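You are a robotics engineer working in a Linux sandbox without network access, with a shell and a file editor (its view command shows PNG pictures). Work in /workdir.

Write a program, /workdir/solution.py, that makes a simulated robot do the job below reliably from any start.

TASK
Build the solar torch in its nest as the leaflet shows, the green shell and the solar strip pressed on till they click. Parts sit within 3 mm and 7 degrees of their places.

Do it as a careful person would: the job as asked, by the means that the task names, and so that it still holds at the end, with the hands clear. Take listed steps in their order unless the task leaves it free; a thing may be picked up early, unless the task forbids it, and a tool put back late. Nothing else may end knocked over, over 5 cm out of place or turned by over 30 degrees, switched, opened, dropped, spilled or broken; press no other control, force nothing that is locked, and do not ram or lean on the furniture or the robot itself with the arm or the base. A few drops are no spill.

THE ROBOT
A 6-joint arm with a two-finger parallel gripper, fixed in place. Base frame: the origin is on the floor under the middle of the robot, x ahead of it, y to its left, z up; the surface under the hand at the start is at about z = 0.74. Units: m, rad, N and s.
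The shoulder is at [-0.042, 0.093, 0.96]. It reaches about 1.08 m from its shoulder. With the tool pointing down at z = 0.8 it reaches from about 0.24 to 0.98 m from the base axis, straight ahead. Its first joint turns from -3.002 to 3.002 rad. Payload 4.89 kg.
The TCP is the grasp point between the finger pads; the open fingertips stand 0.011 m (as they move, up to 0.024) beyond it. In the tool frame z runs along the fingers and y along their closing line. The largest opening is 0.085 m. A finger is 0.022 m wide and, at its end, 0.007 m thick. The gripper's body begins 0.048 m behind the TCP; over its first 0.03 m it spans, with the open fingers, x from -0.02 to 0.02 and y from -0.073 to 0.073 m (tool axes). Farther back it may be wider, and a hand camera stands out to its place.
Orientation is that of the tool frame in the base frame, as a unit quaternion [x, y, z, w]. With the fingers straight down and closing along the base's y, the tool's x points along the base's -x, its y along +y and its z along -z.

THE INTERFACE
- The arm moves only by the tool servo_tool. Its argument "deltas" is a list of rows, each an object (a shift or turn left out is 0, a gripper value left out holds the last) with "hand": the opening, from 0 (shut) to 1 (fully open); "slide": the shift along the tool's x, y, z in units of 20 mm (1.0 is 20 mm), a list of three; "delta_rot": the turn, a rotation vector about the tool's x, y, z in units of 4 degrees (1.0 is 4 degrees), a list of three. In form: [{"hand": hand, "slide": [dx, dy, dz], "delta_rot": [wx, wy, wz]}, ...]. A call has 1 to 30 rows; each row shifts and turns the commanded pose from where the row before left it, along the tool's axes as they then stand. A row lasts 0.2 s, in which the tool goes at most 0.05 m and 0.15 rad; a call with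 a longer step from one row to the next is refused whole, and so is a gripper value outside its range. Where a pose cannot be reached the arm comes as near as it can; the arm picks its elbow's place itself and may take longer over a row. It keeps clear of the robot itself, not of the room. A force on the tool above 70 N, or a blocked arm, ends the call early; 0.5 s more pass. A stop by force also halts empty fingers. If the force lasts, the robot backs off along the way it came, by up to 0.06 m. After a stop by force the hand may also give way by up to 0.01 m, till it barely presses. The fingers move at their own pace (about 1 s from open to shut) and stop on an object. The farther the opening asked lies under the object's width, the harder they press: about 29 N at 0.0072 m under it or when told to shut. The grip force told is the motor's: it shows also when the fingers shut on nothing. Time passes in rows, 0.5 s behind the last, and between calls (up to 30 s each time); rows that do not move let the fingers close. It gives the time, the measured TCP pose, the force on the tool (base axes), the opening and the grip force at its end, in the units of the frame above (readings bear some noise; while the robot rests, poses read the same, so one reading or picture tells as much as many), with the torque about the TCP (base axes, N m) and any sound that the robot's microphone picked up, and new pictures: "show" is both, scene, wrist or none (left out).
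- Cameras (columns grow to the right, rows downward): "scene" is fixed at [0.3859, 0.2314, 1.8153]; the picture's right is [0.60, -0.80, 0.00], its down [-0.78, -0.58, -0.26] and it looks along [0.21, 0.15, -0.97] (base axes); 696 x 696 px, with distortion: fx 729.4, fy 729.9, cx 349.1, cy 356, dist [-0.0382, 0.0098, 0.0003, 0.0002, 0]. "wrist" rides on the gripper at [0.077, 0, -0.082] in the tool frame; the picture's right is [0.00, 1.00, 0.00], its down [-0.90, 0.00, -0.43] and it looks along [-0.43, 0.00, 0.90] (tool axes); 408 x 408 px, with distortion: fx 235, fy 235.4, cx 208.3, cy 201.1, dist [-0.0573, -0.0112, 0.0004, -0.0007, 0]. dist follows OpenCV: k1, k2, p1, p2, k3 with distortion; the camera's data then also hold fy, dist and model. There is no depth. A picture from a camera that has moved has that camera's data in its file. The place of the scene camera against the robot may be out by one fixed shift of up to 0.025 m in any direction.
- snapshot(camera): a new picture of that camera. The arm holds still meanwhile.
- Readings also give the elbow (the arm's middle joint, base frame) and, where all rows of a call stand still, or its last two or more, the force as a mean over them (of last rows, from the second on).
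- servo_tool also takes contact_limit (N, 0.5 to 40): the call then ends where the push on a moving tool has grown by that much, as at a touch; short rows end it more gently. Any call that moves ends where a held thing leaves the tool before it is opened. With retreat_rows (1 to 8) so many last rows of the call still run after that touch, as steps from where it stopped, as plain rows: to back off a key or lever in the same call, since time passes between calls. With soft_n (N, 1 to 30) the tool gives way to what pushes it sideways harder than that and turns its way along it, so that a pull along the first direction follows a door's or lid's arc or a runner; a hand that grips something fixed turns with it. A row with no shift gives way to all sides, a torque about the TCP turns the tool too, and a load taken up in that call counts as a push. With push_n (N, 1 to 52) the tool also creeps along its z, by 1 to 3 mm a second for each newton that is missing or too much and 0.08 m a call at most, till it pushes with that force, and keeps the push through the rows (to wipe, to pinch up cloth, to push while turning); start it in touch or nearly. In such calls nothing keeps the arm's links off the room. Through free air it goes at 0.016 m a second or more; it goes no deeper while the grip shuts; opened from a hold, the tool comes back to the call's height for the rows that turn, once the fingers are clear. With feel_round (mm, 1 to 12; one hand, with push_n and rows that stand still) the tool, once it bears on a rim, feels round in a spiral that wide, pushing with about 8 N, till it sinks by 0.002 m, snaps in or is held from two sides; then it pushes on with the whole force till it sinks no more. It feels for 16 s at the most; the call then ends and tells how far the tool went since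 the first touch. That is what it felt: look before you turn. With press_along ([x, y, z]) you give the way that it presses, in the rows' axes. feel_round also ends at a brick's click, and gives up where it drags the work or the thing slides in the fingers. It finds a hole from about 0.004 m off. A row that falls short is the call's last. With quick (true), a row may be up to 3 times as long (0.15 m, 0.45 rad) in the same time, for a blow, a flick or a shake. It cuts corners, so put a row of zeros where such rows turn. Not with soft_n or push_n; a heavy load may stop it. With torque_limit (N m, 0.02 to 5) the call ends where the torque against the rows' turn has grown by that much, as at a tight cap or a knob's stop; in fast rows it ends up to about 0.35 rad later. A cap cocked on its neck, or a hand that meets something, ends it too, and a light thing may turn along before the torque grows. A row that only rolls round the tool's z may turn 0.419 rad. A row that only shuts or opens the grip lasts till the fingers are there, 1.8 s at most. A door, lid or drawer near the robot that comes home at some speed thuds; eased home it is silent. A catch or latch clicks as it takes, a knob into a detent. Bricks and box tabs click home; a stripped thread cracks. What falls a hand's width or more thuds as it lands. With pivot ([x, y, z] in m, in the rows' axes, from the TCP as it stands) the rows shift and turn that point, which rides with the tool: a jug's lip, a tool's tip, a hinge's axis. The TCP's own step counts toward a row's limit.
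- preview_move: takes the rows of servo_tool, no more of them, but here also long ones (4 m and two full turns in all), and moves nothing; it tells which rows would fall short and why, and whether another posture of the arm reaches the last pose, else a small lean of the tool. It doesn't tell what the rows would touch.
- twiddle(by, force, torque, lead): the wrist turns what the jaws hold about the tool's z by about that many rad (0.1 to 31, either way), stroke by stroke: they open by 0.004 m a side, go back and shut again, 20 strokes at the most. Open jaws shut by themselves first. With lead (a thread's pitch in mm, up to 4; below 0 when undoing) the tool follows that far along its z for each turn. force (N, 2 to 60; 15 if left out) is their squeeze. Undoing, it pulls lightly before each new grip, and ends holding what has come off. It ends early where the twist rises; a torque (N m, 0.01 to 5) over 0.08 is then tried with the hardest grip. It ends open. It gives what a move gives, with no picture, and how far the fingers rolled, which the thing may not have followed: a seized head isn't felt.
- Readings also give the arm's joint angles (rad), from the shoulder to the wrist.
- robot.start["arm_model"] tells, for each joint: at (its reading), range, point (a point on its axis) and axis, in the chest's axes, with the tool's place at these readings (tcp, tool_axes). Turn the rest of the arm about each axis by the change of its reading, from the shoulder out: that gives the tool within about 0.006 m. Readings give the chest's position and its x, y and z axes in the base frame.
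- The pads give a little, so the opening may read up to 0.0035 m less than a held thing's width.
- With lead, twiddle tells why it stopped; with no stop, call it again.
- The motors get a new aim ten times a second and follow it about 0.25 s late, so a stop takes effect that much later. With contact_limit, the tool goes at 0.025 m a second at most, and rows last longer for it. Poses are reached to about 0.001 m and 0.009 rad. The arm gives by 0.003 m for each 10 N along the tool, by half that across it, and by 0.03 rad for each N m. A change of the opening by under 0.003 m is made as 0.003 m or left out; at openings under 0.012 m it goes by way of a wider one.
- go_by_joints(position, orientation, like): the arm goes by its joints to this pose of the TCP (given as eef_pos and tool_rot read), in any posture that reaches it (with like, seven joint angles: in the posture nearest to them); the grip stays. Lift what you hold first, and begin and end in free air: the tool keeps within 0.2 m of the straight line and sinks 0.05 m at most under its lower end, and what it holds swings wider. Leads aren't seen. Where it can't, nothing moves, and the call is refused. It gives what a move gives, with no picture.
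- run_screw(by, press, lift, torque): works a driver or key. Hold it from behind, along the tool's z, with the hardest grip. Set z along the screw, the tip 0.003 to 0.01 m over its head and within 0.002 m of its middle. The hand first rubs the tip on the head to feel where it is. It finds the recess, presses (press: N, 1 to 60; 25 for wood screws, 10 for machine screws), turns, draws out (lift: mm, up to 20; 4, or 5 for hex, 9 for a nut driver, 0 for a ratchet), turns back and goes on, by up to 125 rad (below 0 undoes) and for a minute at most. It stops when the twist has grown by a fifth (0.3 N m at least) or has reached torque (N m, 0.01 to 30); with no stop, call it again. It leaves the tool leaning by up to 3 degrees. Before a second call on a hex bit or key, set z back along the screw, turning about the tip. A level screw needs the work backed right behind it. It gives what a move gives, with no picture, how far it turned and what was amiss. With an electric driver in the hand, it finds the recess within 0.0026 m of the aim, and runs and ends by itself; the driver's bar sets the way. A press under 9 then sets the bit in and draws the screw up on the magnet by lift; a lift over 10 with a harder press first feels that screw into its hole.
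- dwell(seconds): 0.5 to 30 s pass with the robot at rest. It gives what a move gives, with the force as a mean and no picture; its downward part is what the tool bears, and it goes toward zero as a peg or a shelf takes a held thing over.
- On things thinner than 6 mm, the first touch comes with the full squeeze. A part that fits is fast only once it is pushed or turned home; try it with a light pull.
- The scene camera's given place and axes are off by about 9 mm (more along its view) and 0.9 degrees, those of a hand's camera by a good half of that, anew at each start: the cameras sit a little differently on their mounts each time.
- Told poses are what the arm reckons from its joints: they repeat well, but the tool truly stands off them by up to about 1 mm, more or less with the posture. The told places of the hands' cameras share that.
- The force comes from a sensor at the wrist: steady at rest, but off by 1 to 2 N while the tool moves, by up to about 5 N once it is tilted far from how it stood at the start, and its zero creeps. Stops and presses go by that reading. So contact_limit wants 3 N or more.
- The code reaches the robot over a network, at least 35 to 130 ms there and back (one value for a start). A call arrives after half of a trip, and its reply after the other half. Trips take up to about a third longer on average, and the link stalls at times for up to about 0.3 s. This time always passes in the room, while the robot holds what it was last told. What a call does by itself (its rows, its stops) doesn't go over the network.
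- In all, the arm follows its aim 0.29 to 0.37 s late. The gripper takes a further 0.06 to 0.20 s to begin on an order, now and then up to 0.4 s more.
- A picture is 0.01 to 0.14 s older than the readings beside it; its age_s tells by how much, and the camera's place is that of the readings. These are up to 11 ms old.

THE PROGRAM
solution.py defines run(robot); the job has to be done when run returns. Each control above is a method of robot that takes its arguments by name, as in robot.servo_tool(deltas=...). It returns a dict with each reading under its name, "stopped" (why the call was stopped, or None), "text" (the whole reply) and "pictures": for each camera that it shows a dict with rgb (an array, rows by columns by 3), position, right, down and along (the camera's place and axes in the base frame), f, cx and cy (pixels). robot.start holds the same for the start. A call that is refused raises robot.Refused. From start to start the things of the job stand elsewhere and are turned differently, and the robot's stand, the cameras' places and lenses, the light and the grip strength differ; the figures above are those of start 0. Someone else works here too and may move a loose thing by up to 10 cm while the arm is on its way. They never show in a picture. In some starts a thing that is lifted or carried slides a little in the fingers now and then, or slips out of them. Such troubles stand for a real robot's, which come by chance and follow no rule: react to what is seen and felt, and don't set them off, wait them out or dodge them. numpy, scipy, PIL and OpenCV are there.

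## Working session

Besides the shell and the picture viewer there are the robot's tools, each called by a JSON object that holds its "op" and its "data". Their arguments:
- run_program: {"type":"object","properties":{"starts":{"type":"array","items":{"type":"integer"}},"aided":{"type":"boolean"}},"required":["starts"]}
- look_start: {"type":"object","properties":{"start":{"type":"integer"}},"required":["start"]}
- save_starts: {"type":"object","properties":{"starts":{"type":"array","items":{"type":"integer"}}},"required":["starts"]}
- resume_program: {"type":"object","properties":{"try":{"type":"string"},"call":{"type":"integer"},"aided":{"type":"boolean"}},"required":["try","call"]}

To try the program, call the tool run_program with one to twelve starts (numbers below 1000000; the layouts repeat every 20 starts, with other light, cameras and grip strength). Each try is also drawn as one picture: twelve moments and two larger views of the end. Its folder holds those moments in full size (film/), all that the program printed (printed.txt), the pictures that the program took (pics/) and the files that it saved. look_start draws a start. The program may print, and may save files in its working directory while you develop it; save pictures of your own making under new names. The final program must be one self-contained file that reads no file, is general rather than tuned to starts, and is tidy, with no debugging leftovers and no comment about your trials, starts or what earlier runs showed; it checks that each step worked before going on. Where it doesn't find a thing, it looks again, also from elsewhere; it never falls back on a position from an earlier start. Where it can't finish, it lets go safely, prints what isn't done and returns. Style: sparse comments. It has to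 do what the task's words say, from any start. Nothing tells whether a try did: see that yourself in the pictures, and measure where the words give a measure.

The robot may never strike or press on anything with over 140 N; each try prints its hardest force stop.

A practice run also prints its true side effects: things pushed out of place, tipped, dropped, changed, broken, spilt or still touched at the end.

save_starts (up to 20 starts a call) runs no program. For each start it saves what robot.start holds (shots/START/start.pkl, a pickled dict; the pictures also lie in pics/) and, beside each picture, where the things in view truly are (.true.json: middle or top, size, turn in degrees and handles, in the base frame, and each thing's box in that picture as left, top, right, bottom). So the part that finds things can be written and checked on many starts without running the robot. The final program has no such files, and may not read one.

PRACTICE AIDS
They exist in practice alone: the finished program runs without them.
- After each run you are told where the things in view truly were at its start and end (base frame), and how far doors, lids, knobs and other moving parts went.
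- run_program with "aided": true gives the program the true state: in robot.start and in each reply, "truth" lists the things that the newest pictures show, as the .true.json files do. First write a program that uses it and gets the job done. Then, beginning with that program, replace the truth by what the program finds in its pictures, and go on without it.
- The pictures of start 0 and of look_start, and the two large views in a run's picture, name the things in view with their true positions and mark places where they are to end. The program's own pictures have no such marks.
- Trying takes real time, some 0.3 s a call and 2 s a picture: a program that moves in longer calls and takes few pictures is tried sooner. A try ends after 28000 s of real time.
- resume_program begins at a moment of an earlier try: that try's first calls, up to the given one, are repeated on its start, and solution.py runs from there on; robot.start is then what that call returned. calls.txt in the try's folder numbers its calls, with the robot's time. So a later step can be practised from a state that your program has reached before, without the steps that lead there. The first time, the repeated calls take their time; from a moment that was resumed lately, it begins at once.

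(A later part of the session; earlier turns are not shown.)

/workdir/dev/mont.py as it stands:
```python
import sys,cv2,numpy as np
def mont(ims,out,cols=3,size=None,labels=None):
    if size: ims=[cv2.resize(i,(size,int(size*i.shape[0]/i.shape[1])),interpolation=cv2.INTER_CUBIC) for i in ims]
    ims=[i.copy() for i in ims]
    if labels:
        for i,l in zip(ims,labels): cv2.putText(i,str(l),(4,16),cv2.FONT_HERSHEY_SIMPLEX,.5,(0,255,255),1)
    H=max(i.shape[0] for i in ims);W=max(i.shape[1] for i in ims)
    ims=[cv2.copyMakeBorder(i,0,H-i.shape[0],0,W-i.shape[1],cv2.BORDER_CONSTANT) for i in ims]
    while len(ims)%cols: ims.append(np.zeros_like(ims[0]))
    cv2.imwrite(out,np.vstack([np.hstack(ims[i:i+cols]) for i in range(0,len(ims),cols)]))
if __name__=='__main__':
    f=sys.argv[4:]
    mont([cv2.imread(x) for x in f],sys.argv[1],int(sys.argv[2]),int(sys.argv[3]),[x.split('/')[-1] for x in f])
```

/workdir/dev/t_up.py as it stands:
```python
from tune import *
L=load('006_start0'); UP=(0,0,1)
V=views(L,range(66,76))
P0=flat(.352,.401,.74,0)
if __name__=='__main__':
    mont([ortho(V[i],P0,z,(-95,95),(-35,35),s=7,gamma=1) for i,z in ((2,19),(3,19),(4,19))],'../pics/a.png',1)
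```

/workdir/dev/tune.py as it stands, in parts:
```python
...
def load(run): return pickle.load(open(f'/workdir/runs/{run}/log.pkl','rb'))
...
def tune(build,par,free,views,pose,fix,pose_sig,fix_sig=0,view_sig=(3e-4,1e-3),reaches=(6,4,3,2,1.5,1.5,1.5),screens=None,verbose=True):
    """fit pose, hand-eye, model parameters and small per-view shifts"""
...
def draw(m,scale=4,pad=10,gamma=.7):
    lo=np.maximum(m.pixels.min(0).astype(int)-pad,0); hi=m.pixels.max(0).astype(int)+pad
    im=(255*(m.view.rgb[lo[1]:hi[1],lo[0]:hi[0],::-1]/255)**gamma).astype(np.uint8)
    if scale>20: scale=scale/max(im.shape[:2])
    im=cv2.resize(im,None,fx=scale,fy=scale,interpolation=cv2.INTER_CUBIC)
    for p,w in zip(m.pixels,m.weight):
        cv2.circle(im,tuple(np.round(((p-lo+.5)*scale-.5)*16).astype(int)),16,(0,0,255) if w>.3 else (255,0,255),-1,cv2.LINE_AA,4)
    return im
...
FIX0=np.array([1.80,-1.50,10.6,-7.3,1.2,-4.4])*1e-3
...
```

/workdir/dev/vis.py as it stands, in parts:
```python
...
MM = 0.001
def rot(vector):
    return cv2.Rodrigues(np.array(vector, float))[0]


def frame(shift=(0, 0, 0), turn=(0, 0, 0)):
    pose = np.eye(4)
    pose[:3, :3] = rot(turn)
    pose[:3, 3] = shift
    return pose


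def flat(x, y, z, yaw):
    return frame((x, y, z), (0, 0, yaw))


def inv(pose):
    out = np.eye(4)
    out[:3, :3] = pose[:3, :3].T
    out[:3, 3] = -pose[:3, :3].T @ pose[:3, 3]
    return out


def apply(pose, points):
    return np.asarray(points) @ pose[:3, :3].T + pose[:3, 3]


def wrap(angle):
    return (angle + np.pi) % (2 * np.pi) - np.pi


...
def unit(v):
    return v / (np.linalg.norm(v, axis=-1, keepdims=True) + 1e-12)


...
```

View /workdir/pics/a.png

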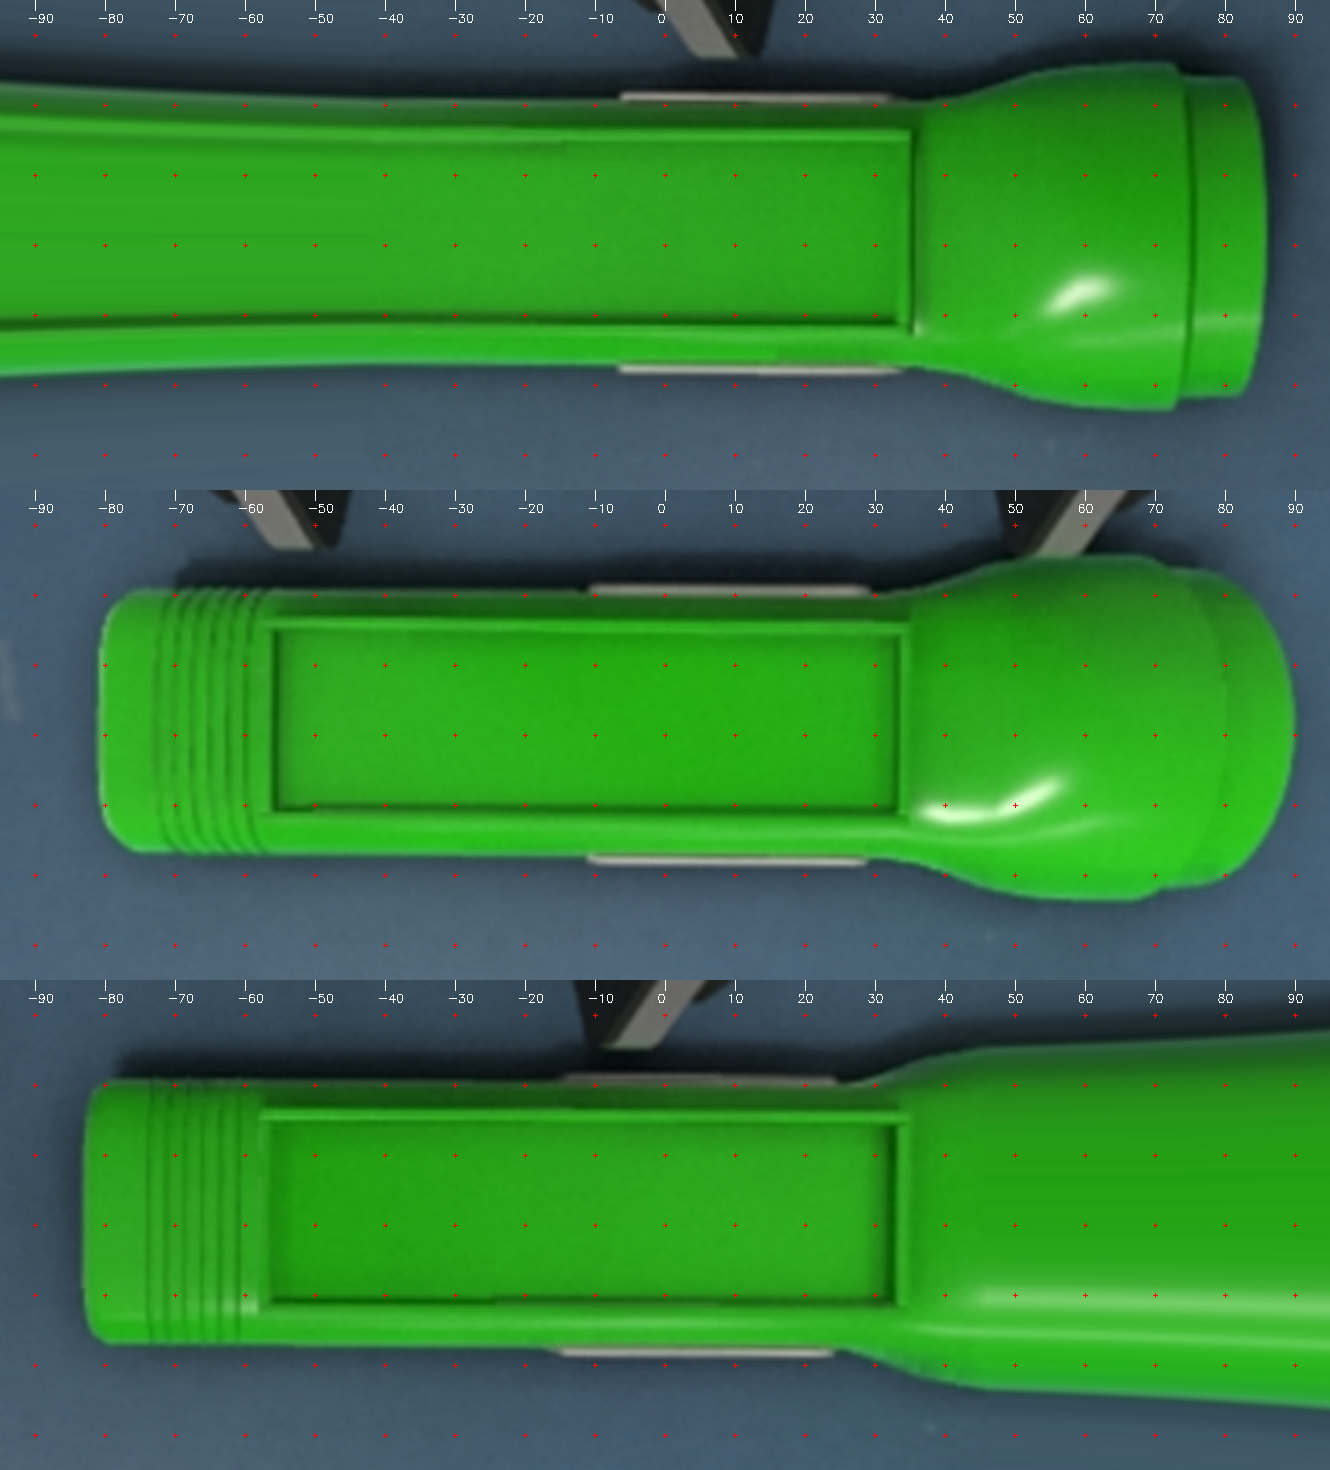

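```bash
cd /workdir/dev; cat > t_up2.py <<'E'
from t_up import *
def rect(x0,x1,y0,y1,z): return ([(x0,y0,z),(x1,y0,z),(x1,y1,z),(x0,y1,z),(x0,y0,z)],UP)
def arch(x,w,h,e=2,n=12):
    a=np.linspace(0,np.pi,n+1); c,s=np.cos(a),np.sin(a)
    return [(x,w*np.sign(u)*abs(u)**(2/e),h*abs(v)**(2/e)) for u,v in zip(c,s)]
def up(p):
    S=[(arch(p['x0'],p['w']-p['d'],p['h']-p['d'],p['e'])+arch(p['x0']+1.2,p['w']-p['d']*.3,p['h']-p['d']*.3,p['e'])+arch(p['x0']+4,p['w'],p['h'],p['e'])+arch(50,p['w'],p['h'],p['e']),0)]
    S.append((arch(34,19,14,2,16)+arch(49,p['w49'],p['h49'],2,16)+arch(55,p['w55'],p['h55'],2,16)+arch(63,p['R'],p['R'],2,16)+arch(p['xs'],p['R'],p['R'],2,16),0))
    S.append((arch(70,p['rb'],p['rb'],2,16)+arch(p['xe'],p['rb'],p['rb'],2,16),0))
    for s in (1,-1): S.append((box(p['g0'],p['g1'],s*19,s*p['gy'],p['gz0'],p['gz1']),0))
    return S,[rect(p['f0'],p['f1'],-p['fw'],p['fw'],p['fz'])]
par=dict(x0=-84,w=21,h=17,d=3,e=3.5,w49=25,h49=23,w55=27,h55=26,R=28,xs=74,rb=26,xe=84,g0=-10,g1=30,gy=22,gz0=2,gz1=8,f0=-56,f1=33,fw=12.8,fz=19.5)
k=dict(view_sig=(1.5e-4,3e-4),screens=fing)
pose,fix,par,M=tune(up,par,[f for f in par if f!='x0'],V,P0@frame((0,.002,0)),FIX0,[.01,.01,1e-5,0,0,.02],reaches=(4,3,2,2,1.5,1.5),**k)
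mont([draw(M[i],600) for i in (1,3,5,7,8,9)],'../pics/a.png',3)
E
time python t_up2.py
```

```text
med [0.181 0.167 0.177 0.146 0.132 0.165 0.133 0.194 0.199 0.166]
pose [351.827 402.578 740.   ] [ 0.    -0.    -0.364] fix [ 1.8 -1.5 10.6 -7.3  1.2 -4.4] sd [0. 0. 0. 0. 0. 0.]
w=21.05(0.05), h=17.20(0.20), d=3.85(0.53), e=3.89(0.15), w49=25.28(0.15), h49=27.13(0.42), w55=27.13(0.12), h55=26.39(2.76), R=28.21(0.06), xs=73.72(0.20), rb=26.13(0.08), xe=84.38(0.20), g0=-11.56(0.39), g1=31.41(0.54), gy=22.04(0.07), gz0=1.70(0.16), gz1=7.38(0.28), f0=-56.41(0.18), f1=33.89(0.20), fw=13.34(0.03), fz=18.30(0.08)
view shifts rms [0.112 0.138 0.023 0.079 0.076 0.035]
real	0m2.584s
user	0m4.867s
sys	0m0.164s
```

View /workdir/pics/a.png

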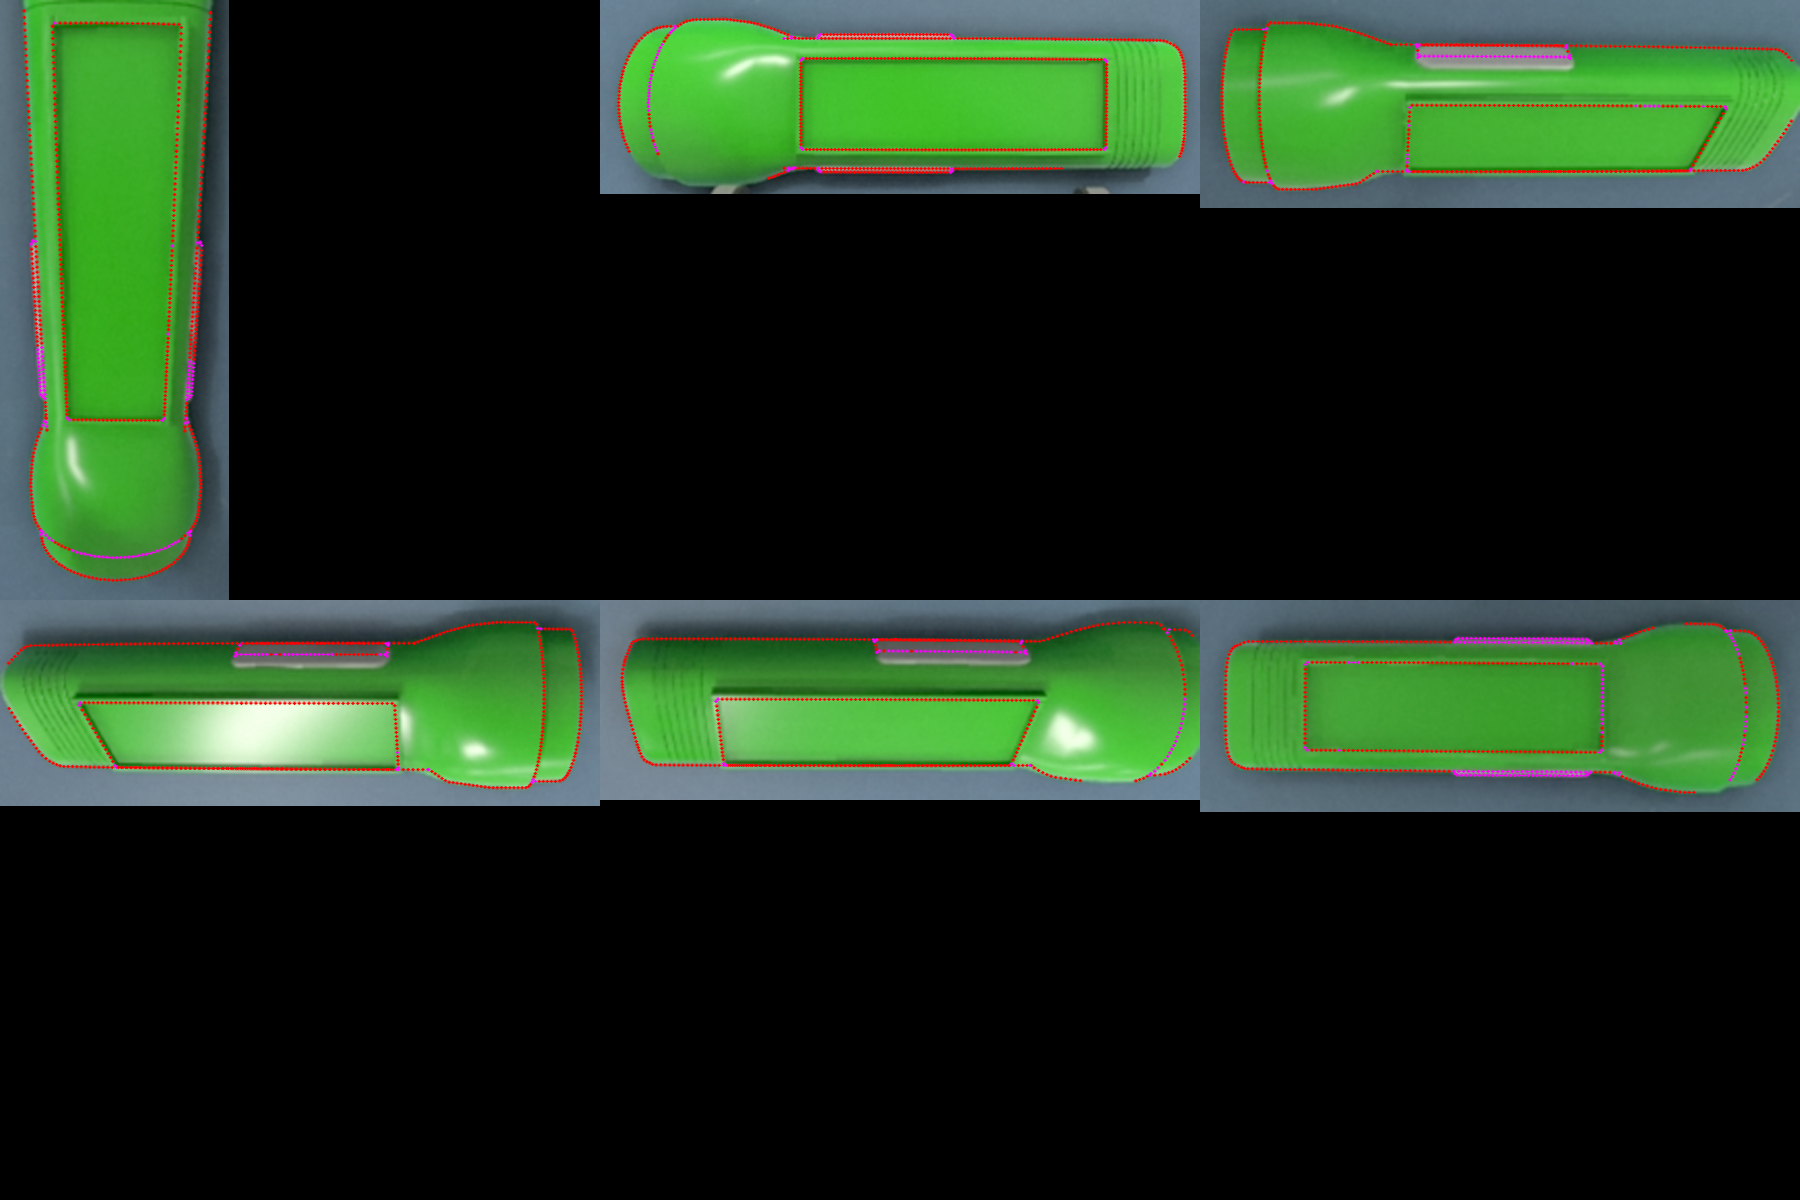

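```bash
cd /workdir/dev; cat > arm.py <<'E'
SHOULDER = np.array([0.06, 0.0, 0.96])
MOUNT = frame((0.0769, 0, -0.0815), (0, np.radians(-25.51), 0)) @ frame(turn=(0, 0, np.pi / 2))
DOWN = frame(turn=(0, np.pi, 0))
UP = np.array([0.0, 0.0, 1.0])
OPEN = 0.085


def tip(gap):
    """How far the fingertips stand beyond the TCP."""
    return np.interp(gap / MM, [0, 9, 17, 30, 42, 51, 68.5, 85.3], [24.1, 24.5, 24.4, 23.5, 22.3, 20.9, 17, 11]) * MM


def raised(pose, height):
    return frame(height * UP) @ pose


def turn_of(matrix):
    return Rotation.from_matrix(matrix[:3, :3]).as_rotvec()


def wrist(position, axis):
    """The fifth joint's axis, and how far the arm is stretched, for a tool along axis."""
    centre = position - 0.242 * axis - SHOULDER
    swing = np.arctan2(centre[1], centre[0]) - np.arcsin(min(0.1333 / np.hypot(*centre[:2]), 1))
    across = np.array([-np.sin(swing), np.cos(swing), 0])
    ahead = unit(np.cross(axis, across))
    return ahead, np.linalg.norm(centre - 0.0997 * ahead - 0.1333 * across)


def roll_of(pose):
    ahead = wrist(pose[:3, 3], pose[:3, 2])[0]
    return np.arctan2(pose[:3, 1] @ ahead, -pose[:3, 0] @ ahead)


def reachable(pose):
    return 0.2 < wrist(pose[:3, 3], pose[:3, 2])[1] < 0.802 and abs(roll_of(pose)) < 2.98


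def between(start, end, share):
    """A pose on the straight way, rolled so that the last joint stays in its range."""
    position = start[:3, 3] + share * (end[:3, 3] - start[:3, 3])
    axis = unit(start[:3, 2] + share * (end[:3, 2] - start[:3, 2]))
    roll = roll_of(start) + share * (roll_of(end) - roll_of(start))
    ahead = wrist(position, axis)[0]
    y = np.sin(roll) * ahead + np.cos(roll) * np.cross(ahead, axis)
    pose = frame(position)
    pose[:3, :3] = np.array([np.cross(y, axis), y, axis]).T
    return pose


class Arm:
    """Absolute moves on top of the relative rows; a Kalman filter follows the commanded pose."""

    NOISE = np.diag([0.0004 ** 2] * 3 + [0.003 ** 2] * 3)

    def __init__(self, robot):
        self.robot = robot
        self.sounds = []
        self.read(robot.start)
        self.aim, self.doubt = self.pose, self.NOISE

    def read(self, reply):
        self.reply = reply
        self.pose = frame(reply["eef_pos"], Rotation.from_quat(reply["tool_rot"]).as_rotvec())
        self.gap = reply["finger_gap"]
        self.force = np.array(reply["ft_force"], float)

    def follow(self, start, touching):
        """Updates the commanded pose from the reading after a call."""
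        error = np.r_[self.pose[:3, 3] - self.aim[:3, 3], turn_of(self.pose @ inv(self.aim))]
        lever = np.eye(6)
        lever[:3, 3:] = np.cross(np.eye(3), self.aim[:3, 3] - start[:3, 3]).T
        self.doubt = lever @ self.doubt @ lever.T + 0.01 * self.NOISE
        spread = np.linalg.inv(self.doubt + self.NOISE)
        if self.reply["stopped"] or (error @ spread @ error > 30 and not touching):
            self.aim, self.doubt = self.pose, 4 * self.NOISE
        elif not touching:
            gain = self.doubt @ spread
            change = gain @ error
            self.doubt = self.doubt - gain @ self.doubt
            self.aim = frame(self.aim[:3, 3] + change[:3], turn_of(rot(change[3:]) @ self.aim[:3, :3]))

    def go(self, *goals, gap=None, step=0.04, rest=0, show=None, touching=False, **options):
        """Moves through the goals; False if the move was stopped."""
        poses, last = [], self.aim
        for goal in goals:
            swing = max(abs(roll_of(goal) - roll_of(last)), np.linalg.norm(turn_of(goal @ inv(last))))
            count = int(max(np.linalg.norm(goal[:3, 3] - last[:3, 3]) / step, swing / 0.11)) + 1
            poses += [between(last, goal, (i + 1) / count) for i in range(count)]
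            last = goal
        poses += [last] * rest
        while poses:
            start, rows = self.aim, []
            for pose in poses[:30]:
                delta = inv(self.aim) @ pose
                rows.append({"slide": (delta[:3, 3] / 0.02).tolist(), "delta_rot": (turn_of(delta) / np.radians(4)).tolist()})
                self.aim = pose
            if gap is not None:
                rows[0]["hand"] = float(np.clip(gap / OPEN, 0, 1))
            poses = poses[30:]
            if show and not poses:
                options["show"] = show
            self.read(self.robot.servo_tool(deltas=rows, **options))
            self.follow(start, touching)
            if self.reply["stopped"]:
                return False
        return True

    def hand(self, gap, **options):
        self.read(self.robot.servo_tool(deltas=[{"hand": float(np.clip(gap / OPEN, 0, 1))}], **options))
E
cat > x1.py <<'E'
import pickle
np.set_printoptions(linewidth=200, suppress=True, precision=2)
def run(robot):
    a = Arm(robot); log = []; d = np.radians
    T = {t['name']: t for t in robot.start['truth']}
    nest = flat(.5994, .3736, .7402, d(-45)); torch = raised(nest, .040)
    def rec(tag):
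        r = a.reply; log.append((tag, r))
        for t in r.get('truth') or []: T[t['name']] = t
        print(len(log) - 1, tag, 'tcp', (inv(torch) @ a.pose)[:3, 3] * 1e3, 'err', (a.pose - a.aim)[:3, 3] * 1e3, 'gap', r['finger_gap'], r['finger_force'], 'F', a.force @ torch[:3, :3], r['stopped'], [l for l in r['text'].split('\n') if 'sound' in l or 'click' in l])
    def tell(n):
        t = T[n]; print('   ', n, apply(inv(torch), t['centre']) * 1e3, t['yaw'], t['tilt'], t.get('foot_top_z'))
    def look(c, yaw, tilt, dist):
        P = flat(*c, yaw) @ DOWN @ frame(turn=(0, d(tilt), 0)); P = P @ frame(-(MOUNT @ [0, 0, dist, 1])[:3])
        a.go(P, rest=1, show='wrist', gap=OPEN); rec('look')
    # name, bbox centre in part frame, z on table, tilt, grip x, tip z, width, turn, seat x, seat z
    for n, cx, z0, tilt, gx, tz, w, turn, sx, sz in [
        ('lower shell', 1, .7632, -4.4, -11, -12, 42, 0, 0, 0),
        ('charging pin block', -4, .74, 0, 0, 15.5, 26, 0, -65.5, -15),
        ('torch battery', 0, .74, 0, 0, 15.5, 26, 0, -32.4, -15),
        ('circuit board', 0, .74, 0, 0, 6, 10, 0, 7.1, -1.2),
        ('switch block', 0, .74, 0, 0, 15, 12, 0, 32, -15),
        ('lamp cup', 0, .7708, 0, 12.7, -1, 45, 0, 60.5, 0),
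        ('round lens', 0, .7706, 0, 0, 8, 2, 90, 79, 0),
        ('upper shell', 0, .74, 0, -11, 2, 42, 0, 0, 0),
        ('solar strip', 0, .758, 0, 0, 0.5, 25, 0, -11.4, 16)]:
        for k in range(2):
            look(T[n]['centre'], d(45), 10, .16)
        t = T[n]; yaw = d(t['yaw']) if n not in ('lamp cup', 'round lens') else d(-45)
        if n == 'switch block' and abs(wrap(yaw - d(-45))) > 1.6: yaw += np.pi
        P = flat(*t['centre'][:2], z0, yaw) @ frame((-cx * MM, 0, 0), (0, d(tilt), 0))
        S = torch @ frame((sx * MM, 0, sz * MM))
        G = [flat(gx * MM, 0.00085 * (n == 'circuit board'), tz * MM + tip(w * MM), d(turn + f)) @ DOWN for f in (0, 180)]
        G = min(G, key=lambda g: max(abs(roll_of(P @ g)), abs(roll_of(S @ g))))
        a.go(raised(P @ G, .05), gap=(w + 12) * MM)
        a.go(raised(P @ G, .02)); a.go(P @ G, step=.004, contact_limit=5, show='wrist'); rec(n + ' pre')
        a.hand(0, show='wrist'); rec(n + ' grip')
        h = .86 - (P @ G)[2, 3]
        a.go(raised(P @ G, .02), step=.01); a.go(raised(P @ G, h), raised(S @ G, .87 - (S @ G)[2, 3]))
        a.go(raised(S @ G, .028), rest=2, show='wrist'); rec(n + ' over')
        a.go(raised(S @ G, -.004), step=.002, contact_limit=4, show='wrist'); rec(n + ' down'); print('    off seat', (inv(torch) @ a.pose - inv(torch) @ S @ G)[:3, 3] * 1e3); tell(n)
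        a.hand((w + 8) * MM, show='wrist'); rec(n + ' open')
        a.go(raised(a.aim, .02), step=.01); a.go(raised(a.aim, .03))
        look(apply(S, [0, 0, 0]), d(45), 15, .15); tell(n)
        if n in ('upper shell', 'solar strip'):
            Q = torch @ frame((-.0114, 0, .019 + tip(0))) @ DOWN
            a.go(raised(Q, .03), gap=0); a.go(raised(Q, .006))
            a.go(raised(Q, -.006), step=.002, contact_limit=4); rec('touch')
            for f in (10, 20, 30, 40):
                a.go(rest=6, push_n=f, touching=True); rec('push %d' % f)
            print(a.reply['text'])
            a.go(raised(Q, .05)); look(apply(S, [0, 0, 0]), d(45), 15, .15); tell(n)
        if n == 'lower shell':
            for x in (-.05, 0, .06):
                for yaw, tilt in ((45, 25), (45, -10), (-45, 0), (-135, -10)): look(apply(torch, [x, 0, 0]), d(yaw), tilt, .145)
    for n in T: tell(n)
    pickle.dump(log, open('log.pkl', 'wb'))
E
cat vis.py arm.py x1.py > ../solution.py; python -c "
exec(open('/workdir/solution.py').read())
A=flat(.5,.3,.9,.3)@DOWN@frame(turn=(0.1,.3,0)); B=flat(.6,-.3,.9,-2)@DOWN
print(np.abs(between(A,B,0)-A).max(),np.abs(between(A,B,1)-B).max(),roll_of(flat(.2652,.4223,1.0567,0)@DOWN), np.cross(np.eye(3),[1,2,3]).T@[.1,0,0], np.cross([.1,0,0],[1,2,3]))"
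```

```text
2.7088331577829194e-12 2.011613098318321e-12 0.8306142701706994 [ 0.  -0.3  0.2] [ 0.  -0.3  0.2]
```

{"op": "run_program", "data": {"starts": [0], "aided": true}}

```text
start 0: the program ran to its end; ended at 334 s after 157 calls; force stops 0; side effects: none; picture: runs/007_start0/film.png
truly, at the start (base frame, m): lower shell middle [0.568, 0.514, 0.75], turned -34.0 degrees; charging pin block middle [0.792, 0.212, 0.751], turned 149.0 degrees; torch battery middle [0.726, 0.336, 0.751], turned 118.0 degrees; circuit board middle [0.721, 0.454, 0.747], turned 61.0 degrees; switch block middle [0.661, 0.409, 0.75], turned -132.0 degrees; lamp cup middle [0.743, 0.173, 0.771], turned -135.0 degrees; round lens middle [0.699, 0.218, 0.771], turned -45.0 degrees; upper shell middle [0.506, 0.736, 0.754], turned 87.0 degrees; solar strip middle [0.818, 0.103, 0.76], turned -45.0 degrees
truly, at the end (base frame, m): lower shell middle [0.6, 0.374, 0.767], turned -45.0 degrees; circuit board middle [0.692, 0.432, 0.747], turned 35.0 degrees; upper shell middle [0.601, 0.374, 0.794], turned -45.0 degrees; solar strip middle [0.593, 0.382, 0.798], turned -45.0 degrees; leaflet middle [0.867, 0.519, 0.873], turned -44.0 degrees
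tcp [-11.6    0.71  42.7 ] err [0. 0. 0.] gap 0.0248 28.5 F [0.42 0.42 1.2 ] stopped in row 16: the force on the tool changed by as much as was asked; the commanded pose now lies on the row's line, as far along as the tool got []
    off seat [-0.2   0.71  2.35]
    solar strip [-11.17   0.71  19.8 ] -45.0 1 [0.798, 0.802]
88 solar strip open tcp [-11.67   0.64  42.7 ] err [-0.1  0.   0. ] gap 0.0328 0.0 F [ 0.21 -0.07  0.1 ] None []
89 look tcp [-11.24  25.81  64.8 ] err [ 0.07 -0.08 -0.01] gap 0.0848 0.0 F [0.78 0.07 0.6 ] None []
    solar strip [-11.88   0.    19.8 ] -45.0 0 [0.798, 0.801]
90 touch tcp [-11.67   0.21  45.  ] err [0. 0. 0.] gap 0.0 19.5 F [-0.21 -0.35  1.1 ] stopped in row 4: the force on the tool changed by as much as was asked; the commanded pose now lies on the row's line, as far along as the tool got []
91 push 10 tcp [-11.6    0.42  44.5 ] err [ 0.2  0.1 -0.5] gap 0.0 19.3 F [-0.35 -0.21 10.7 ] None []
92 push 20 tcp [-11.1    1.48  43.3 ] err [ 1.3  0.5 -1.7] gap 0.0 18.8 F [-1.27 -0.85 19.8 ] None []
93 push 30 tcp [-11.03   1.7   43.1 ] err [ 1.5  0.6 -1.9] gap 0.0 18.8 F [-1.27 -1.56 30.2 ] None []
94 push 40 tcp [-10.89   1.84  42.9 ] err [ 1.7  0.6 -2.1] gap 0.0 18.9 F [-2.33 -4.45 41.1 ] None []
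time: 329.2
eef_pos: [0.593, 0.3826, 0.8231]
tool_rot: [0.383, 0.924, 0.001, 0.004]
ft_force: [-4.8, -1.5, 41.1]
mean force: [-4.37, -1.09, 38.85]
moment: [0.01, 0.16, 0.05]
finger_gap: 0.0
finger_force: 18.9
joint angles: [0.419, 0.595, 0.0, 1.662, 2.262, 1.573, 1.203]
elbow: [0.275, 0.1031, 1.3119]
joints allow a turn about the tool's z of: [1.745, -4.189]
chest position: [-0.0009, -0.0003, 0.9602]
chest axes: [[1.0, 0.0, 0.0009], [0.0, 1.0, 0.0005], [-0.0009, -0.0005, 1.0]]
95 look tcp [-11.53  25.95  65.2 ] err [0.   0.04 0.07] gap 0.0853 0.1 F [ 0.49 -0.07  0.4 ] None []
    solar strip [-10.47   1.41  17.8 ] -45.0 1 [0.797, 0.8]
    lower shell [  0.14   0.71 -13.2 ] -45.0 1 [0.751, 0.783]
    charging pin block [-69.16   0.71  -2.2 ] -45.0 1 [0.767, 0.789]
    torch battery [-33.09  -0.    -2.2 ] -45.0 1 [0.767, 0.79]
    circuit board [ 24.18 106.77 -33.2 ] 35.0 0 [0.74, 0.754]
    switch block [31.96  1.41 -3.2 ] -45.0 1 [0.767, 0.787]
    lamp cup [60.25  1.41 -1.2 ] -165.0 91 [0.756, 0.802]
    round lens [77.92  0.71 -1.2 ] -118.0 87 [0.753, 0.805]
    upper shell [ 0.85  1.41 13.8 ] -45.0 1 [0.779, 0.809]
    solar strip [-10.47   1.41  17.8 ] -45.0 1 [0.797, 0.8]
    leaflet [ 86.41 292.04  92.8 ] -44.0 0 [0.74, 1.005]
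```

```bash
cd /workdir; grep -v " look " runs/007_start0/printed.txt | sed 's/: the force on the tool changed.*got//' | head -80; python - <<'E'
import pickle
L=pickle.load(open('runs/007_start0/log.pkl','rb'))
print(L[-2][1].keys())
for i,(t,r) in enumerate(L):
    x=[l for l in r['text'].split('\n') if not l.startswith(('time','eef','tool_rot','ft_','mean f','moment','finger','joint','elbow','chest','stopped in','truth'))]
    x=[l[:150] for l in x if 'wrist' not in l]
    if x: print(i,t,x)
E
```

```text
2 lower shell pre tcp [-134.     74.32   -7.6 ] err [-0.18 -0.19 -0.02] gap 0.0544 0.1 F [0.   0.42 0.  ] None []
3 lower shell grip tcp [-134.     74.46   -7.  ] err [-0.08 -0.09  0.58] gap 0.0376 28.9 F [0.07 0.21 1.  ] None []
4 lower shell over tcp [-10.96  -0.35  38.1 ] err [-0.19 -0.24 -0.15] gap 0.0372 29.0 F [ 0.07  0.07 -0.7 ] None []
5 lower shell down tcp [-11.03   0.    10.9 ] err [0. 0. 0.] gap 0.0372 28.8 F [-0.14  0.28  0.3 ] stopped in row 16 []
    off seat [-0.03  0.    0.6 ]
    lower shell [  0.14   0.71 -13.2 ] -45.0 3 [0.75, 0.784]
6 lower shell open tcp [-11.03  -0.14  10.9 ] err [-0.1 -0.1  0. ] gap 0.05 0.1 F [0.07 0.07 0.  ] None []
    lower shell [  0.14   0.71 -13.2 ] -45.0 3 [0.751, 0.784]
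22 charging pin block pre tcp [246.36  20.79  -1.6 ] err [-0.24  0.03 -0.59] gap 0.0384 0.1 F [-0.14  0.14  0.8 ] None []
23 charging pin block grip tcp [246.36  20.79  -1.4 ] err [-0.24  0.03 -0.39] gap 0.026 28.8 F [0.  0.  1.1] None []
24 charging pin block over tcp [-65.83  -0.07  51.9 ] err [-0.25  0.16 -0.22] gap 0.026 28.8 F [0.07 0.64 0.4 ] None []
25 charging pin block down tcp [-65.55   0.21  26.  ] err [0. 0. 0.] gap 0.026 28.7 F [0.21 0.21 0.3 ] stopped in row 16 []
    off seat [-0.05  0.21  1.72]
    charging pin block [-69.86   0.    -2.2 ] -45.0 0 [0.767, 0.788]
26 charging pin block open tcp [-65.62   0.14  26.  ] err [-0.1  0.   0. ] gap 0.034 0.1 F [-0.07  0.35  0.3 ] None []
    charging pin block [-69.86   0.    -2.2 ] -45.0 0 [0.767, 0.788]
30 torch battery pre tcp [115.47  63.43   0.  ] err [-0.12  0.66  0.77] gap 0.038 0.0 F [0.21 0.21 0.4 ] None []
31 torch battery grip tcp [115.54  63.36  -1.  ] err [-0.12  0.56 -0.23] gap 0.026 28.7 F [ 0.21 -0.07  0.3 ] None []
32 torch battery over tcp [-32.74  -0.21  53.  ] err [-0.33  0.12  0.63] gap 0.026 28.7 F [ 0.14  0.28 -0.4 ] None []
33 torch battery down tcp [-32.6   -0.21  26.2 ] err [0. 0. 0.] gap 0.026 28.6 F [ 0.42 -0.14  0.5 ] stopped in row 17 []
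    off seat [-0.2  -0.21  1.92]
    torch battery [-33.09  -0.    -2.2 ] -45.0 0 [0.767, 0.789]
34 torch battery open tcp [-32.6   -0.21  26.2 ] err [0. 0. 0.] gap 0.034 0.1 F [ 0.49 -0.07  0.5 ] None []
    torch battery [-33.09  -0.    -2.2 ] -45.0 0 [0.767, 0.789]
38 circuit board pre tcp [ 28.14 143.12 -10.2 ] err [ 0.21  0.4  -0.41] gap 0.0225 0.2 F [-0.14  0.    0.1 ] None []
39 circuit board grip tcp [ 28.14 143.12 -10.1 ] err [ 0.21  0.4  -0.31] gap 0.0101 28.8 F [-0.07 -0.21  0.4 ] None []
40 circuit board over tcp [ 6.65  0.99 57.7 ] err [-0.05  0.07  0.13] gap 0.0 21.6 F [0.28 0.28 0.2 ] None []
41 circuit board down tcp [ 6.65  1.13 24.7 ] err [-0.01  0.27 -0.34] gap 0.0 21.2 F [0.07 0.07 0.7 ] None []
    off seat [-0.45  0.28 -4.59]
    circuit board [ 24.18 106.77 -33.2 ] 35.0 0 [0.74, 0.754]
42 circuit board open tcp [ 6.58  1.06 25.4 ] err [-0.11  0.27  0.36] gap 0.0181 0.0 F [-0.07  0.21  3.3 ] None []
    circuit board [ 24.18 106.77 -33.2 ] 35.0 0 [0.74, 0.754]
46 switch block pre tcp [18.1  68.45 -0.7 ] err [-0.35  0.17  0.03] gap 0.0244 0.2 F [0.14 0.28 0.  ] None []
47 switch block grip tcp [18.1  68.45 -0.7 ] err [-0.35  0.17  0.03] gap 0.0115 28.8 F [-0.14  0.28  0.2 ] None []
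48 switch block over tcp [32.39 -0.14 52.7 ] err [ 0.16 -0.33  0.23] gap 0.0115 28.5 F [-0.35  0.21  0.1 ] None []
49 switch block down tcp [31.96  0.14 26.6 ] err [0. 0. 0.] gap 0.0115 28.4 F [0.28 0.28 0.8 ] stopped in row 16 []
    off seat [-0.04  0.14  2.14]
    switch block [31.96 -0.   -3.2 ] -45.0 0 [0.767, 0.787]
50 switch block open tcp [31.96  0.14 26.6 ] err [0. 0. 0.] gap 0.0195 0.0 F [0.07 0.35 0.4 ] None []
    switch block [31.96 -0.   -3.2 ] -45.0 0 [0.767, 0.787]
54 lamp cup pre tcp [256.18 -40.09  11.6 ] err [0.19 0.07 0.14] gap 0.0575 0.0 F [-0.   -0.14  0.4 ] None []
55 lamp cup grip tcp [256.26 -40.02  12.1 ] err [0.29 0.07 0.64] gap 0.0403 27.0 F [ 2.62 -0.35  2.6 ] None []
56 lamp cup over tcp [73.19  0.07 49.1 ] err [0.03 0.05 0.2 ] gap 0.0403 27.2 F [0.21 0.21 0.2 ] None []
57 lamp cup down tcp [73.19  0.49 22.3 ] err [0. 0. 0.] gap 0.0403 27.0 F [-0.07  0.07  1.2 ] stopped in row 17 []
    off seat [-0.01  0.49  1.47]
    lamp cup [59.54  0.71  0.8 ] -149.0 90 [0.758, 0.804]
58 lamp cup open tcp [73.04  0.49 22.3 ] err [-0.1  0.1  0. ] gap 0.0531 0.1 F [-0.07 -0.21  0.4 ] None []
    lamp cup [60.25  1.41 -1.2 ] -148.0 91 [0.755, 0.803]
62 round lens pre tcp [180.17 -39.46  22.8 ] err [-0.09  0.26  0.18] gap 0.0141 0.1 F [0.42 0.57 0.6 ] None []
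63 round lens grip tcp [180.17 -39.46  22.9 ] err [-0.09  0.26  0.28] gap 0.0023 23.6 F [0.35 0.35 0.8 ] None []
64 round lens over tcp [79.27  0.07 60.2 ] err [ 0.21 -0.12  0.01] gap 0.0023 23.4 F [ 0.35 -0.07  0.2 ] None []
65 round lens down tcp [79.27 -0.07 44.5 ] err [0. 0. 0.] gap 0.0023 23.1 F [-0.14 -0.42  1.2 ] stopped in row 12 []
    off seat [ 0.27 -0.07 12.31]
    round lens [79.34 -0.71 11.8 ] 137.0 90 [0.77, 0.815]
66 round lens open tcp [79.69 -0.07 44.6 ] err [ 0.3 -0.3  0.1] gap 0.0097 0.0 F [ 1.41 -0.14  2.2 ] None []
    round lens [77.22  1.41 -1.2 ] -119.0 87 [0.753, 0.805]
70 upper shell pre tcp [-315.02  182.36  -16.4 ] err [ 0.13  0.24 -0.41] gap 0.0536 0.0 F [0.35 0.07 0.5 ] None []
71 upper shell grip tcp [-315.02  182.36  -15.9 ] err [0.13 0.24 0.09] gap 0.0367 27.2 F [0.35 0.07 0.5 ] None []
72 upper shell over tcp [-11.03  -0.14  52.1 ] err [-0.1  -0.06 -0.13] gap 0.0397 29.1 F [ 0.28 -0.    0.2 ] None []
73 upper shell down tcp [-10.96   0.35  31.1 ] err [0. 0. 0.] gap 0.0399 28.4 F [0. 0. 1.] stopped in row 14 []
    off seat [0.04 0.35 6.8 ]
    upper shell [-0.57 -0.   14.8 ] -45.0 0 [0.781, 0.809]
74 upper shell open tcp [-10.96   0.35  31.1 ] err [0. 0. 0.] gap 0.05 0.1 F [-0.07 -0.07  0.3 ] None []
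    upper shell [-0.57 -0.   14.8 ] -45.0 0 [0.781, 0.809]
76 touch tcp [-11.17   0.71  41.9 ] err [0. 0. 0.] gap 0.0 18.9 F [ 0.42 -0.14  1.3 ] stopped in row 6 []
77 push 10 tcp [-11.1    0.92  41.5 ] err [ 0.2  0.1 -0.4] gap 0.0 18.9 F [ 0.07 -0.07 10.9 ] None []
78 push 20 tcp [-10.75   2.12  41.3 ] err [ 1.3  0.7 -0.6] gap 0.0 19.4 F [-0.64 -0.35 19.5 ] None []
79 push 30 tcp [-10.89   1.84  40.1 ] err [ 1.   0.6 -1.8] gap 0.0 19.0 F [-1.84 -2.26 29.8 ] None []
80 push 40 tcp [-10.75   1.98  40.  ] err [ 1.2  0.6 -1.9] gap 0.0 19.4 F [-2.9  -5.02 41.1 ] None []
time: 282.8
eef_pos: [0.5932, 0.3826, 0.8202]
tool_rot: [0.383, 0.924, 0.004, 0.002]
ft_force: [-5.6, -1.5, 41.1]
mean force: [-5.11, -1.08, 38.63]
moment: [-0.05, 0.16, 0.02]
finger_gap: 0.0
finger_force: 19.4
joint angles: [0.417, 0.599, 0.0, 1.665, 2.272, 1.569, 1.203]
elbow: [0.276, 0.1029, 1.3109]
joints allow a turn about the tool's z of: [1.745, -4.189]
dict_keys(['stopped', 'text', 'time', 'eef_pos', 'tool_rot', 'ft_force', 'mean force', 'moment', 'finger_gap', 'finger_force', 'joint angles', 'elbow', "joints allow a turn about the tool's z of", 'chest position', 'chest axes', 'truth', 'pictures'])
79 push 30 ['heard: snap']
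92 push 20 ['heard: snap']
```

View /workdir/runs/007_start0/film.png

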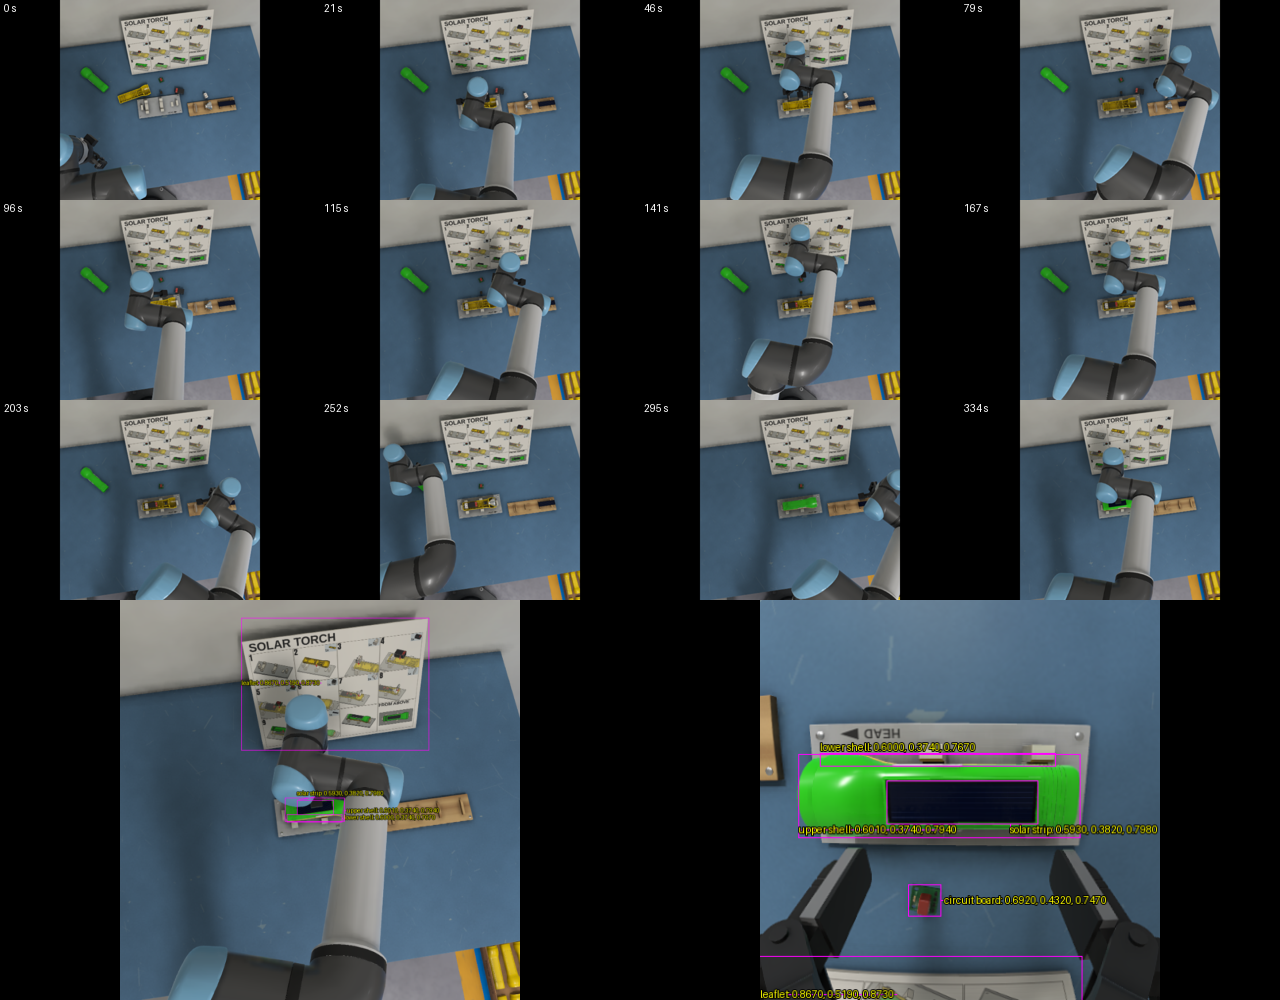

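```bash
cd /workdir/dev; sed -n 58,70p ../runs/007_start0/calls.txt | cut -c1-260; cat > t1.py <<'E'
from tune import *
L=load('007_start0')
ids=(39,40,33,49,55,56,57,59,64,65,67,72)
ims=[cv2.resize(L[i][1]['pictures']['wrist']['rgb'][130:390,74:334,::-1],None,fx=1.5,fy=1.5,interpolation=cv2.INTER_CUBIC) for i in ids]
mont(ims,'../pics/a.png',4,labels=[f'{i} {L[i][0]}' for i in ids])
E
python t1.py
```

```text
58 143.6 s servo_tool
59 144.5 s servo_tool
60 146.2 s servo_tool
61 147.4 s servo_tool
62 148.7 s servo_tool
63 151.0 s servo_tool
64 154.3 s servo_tool
65 158.4 s servo_tool
66 159.7 s servo_tool
67 161.0 s servo_tool
68 162.0 s servo_tool
69 165.9 s servo_tool
70 167.2 s servo_tool
```

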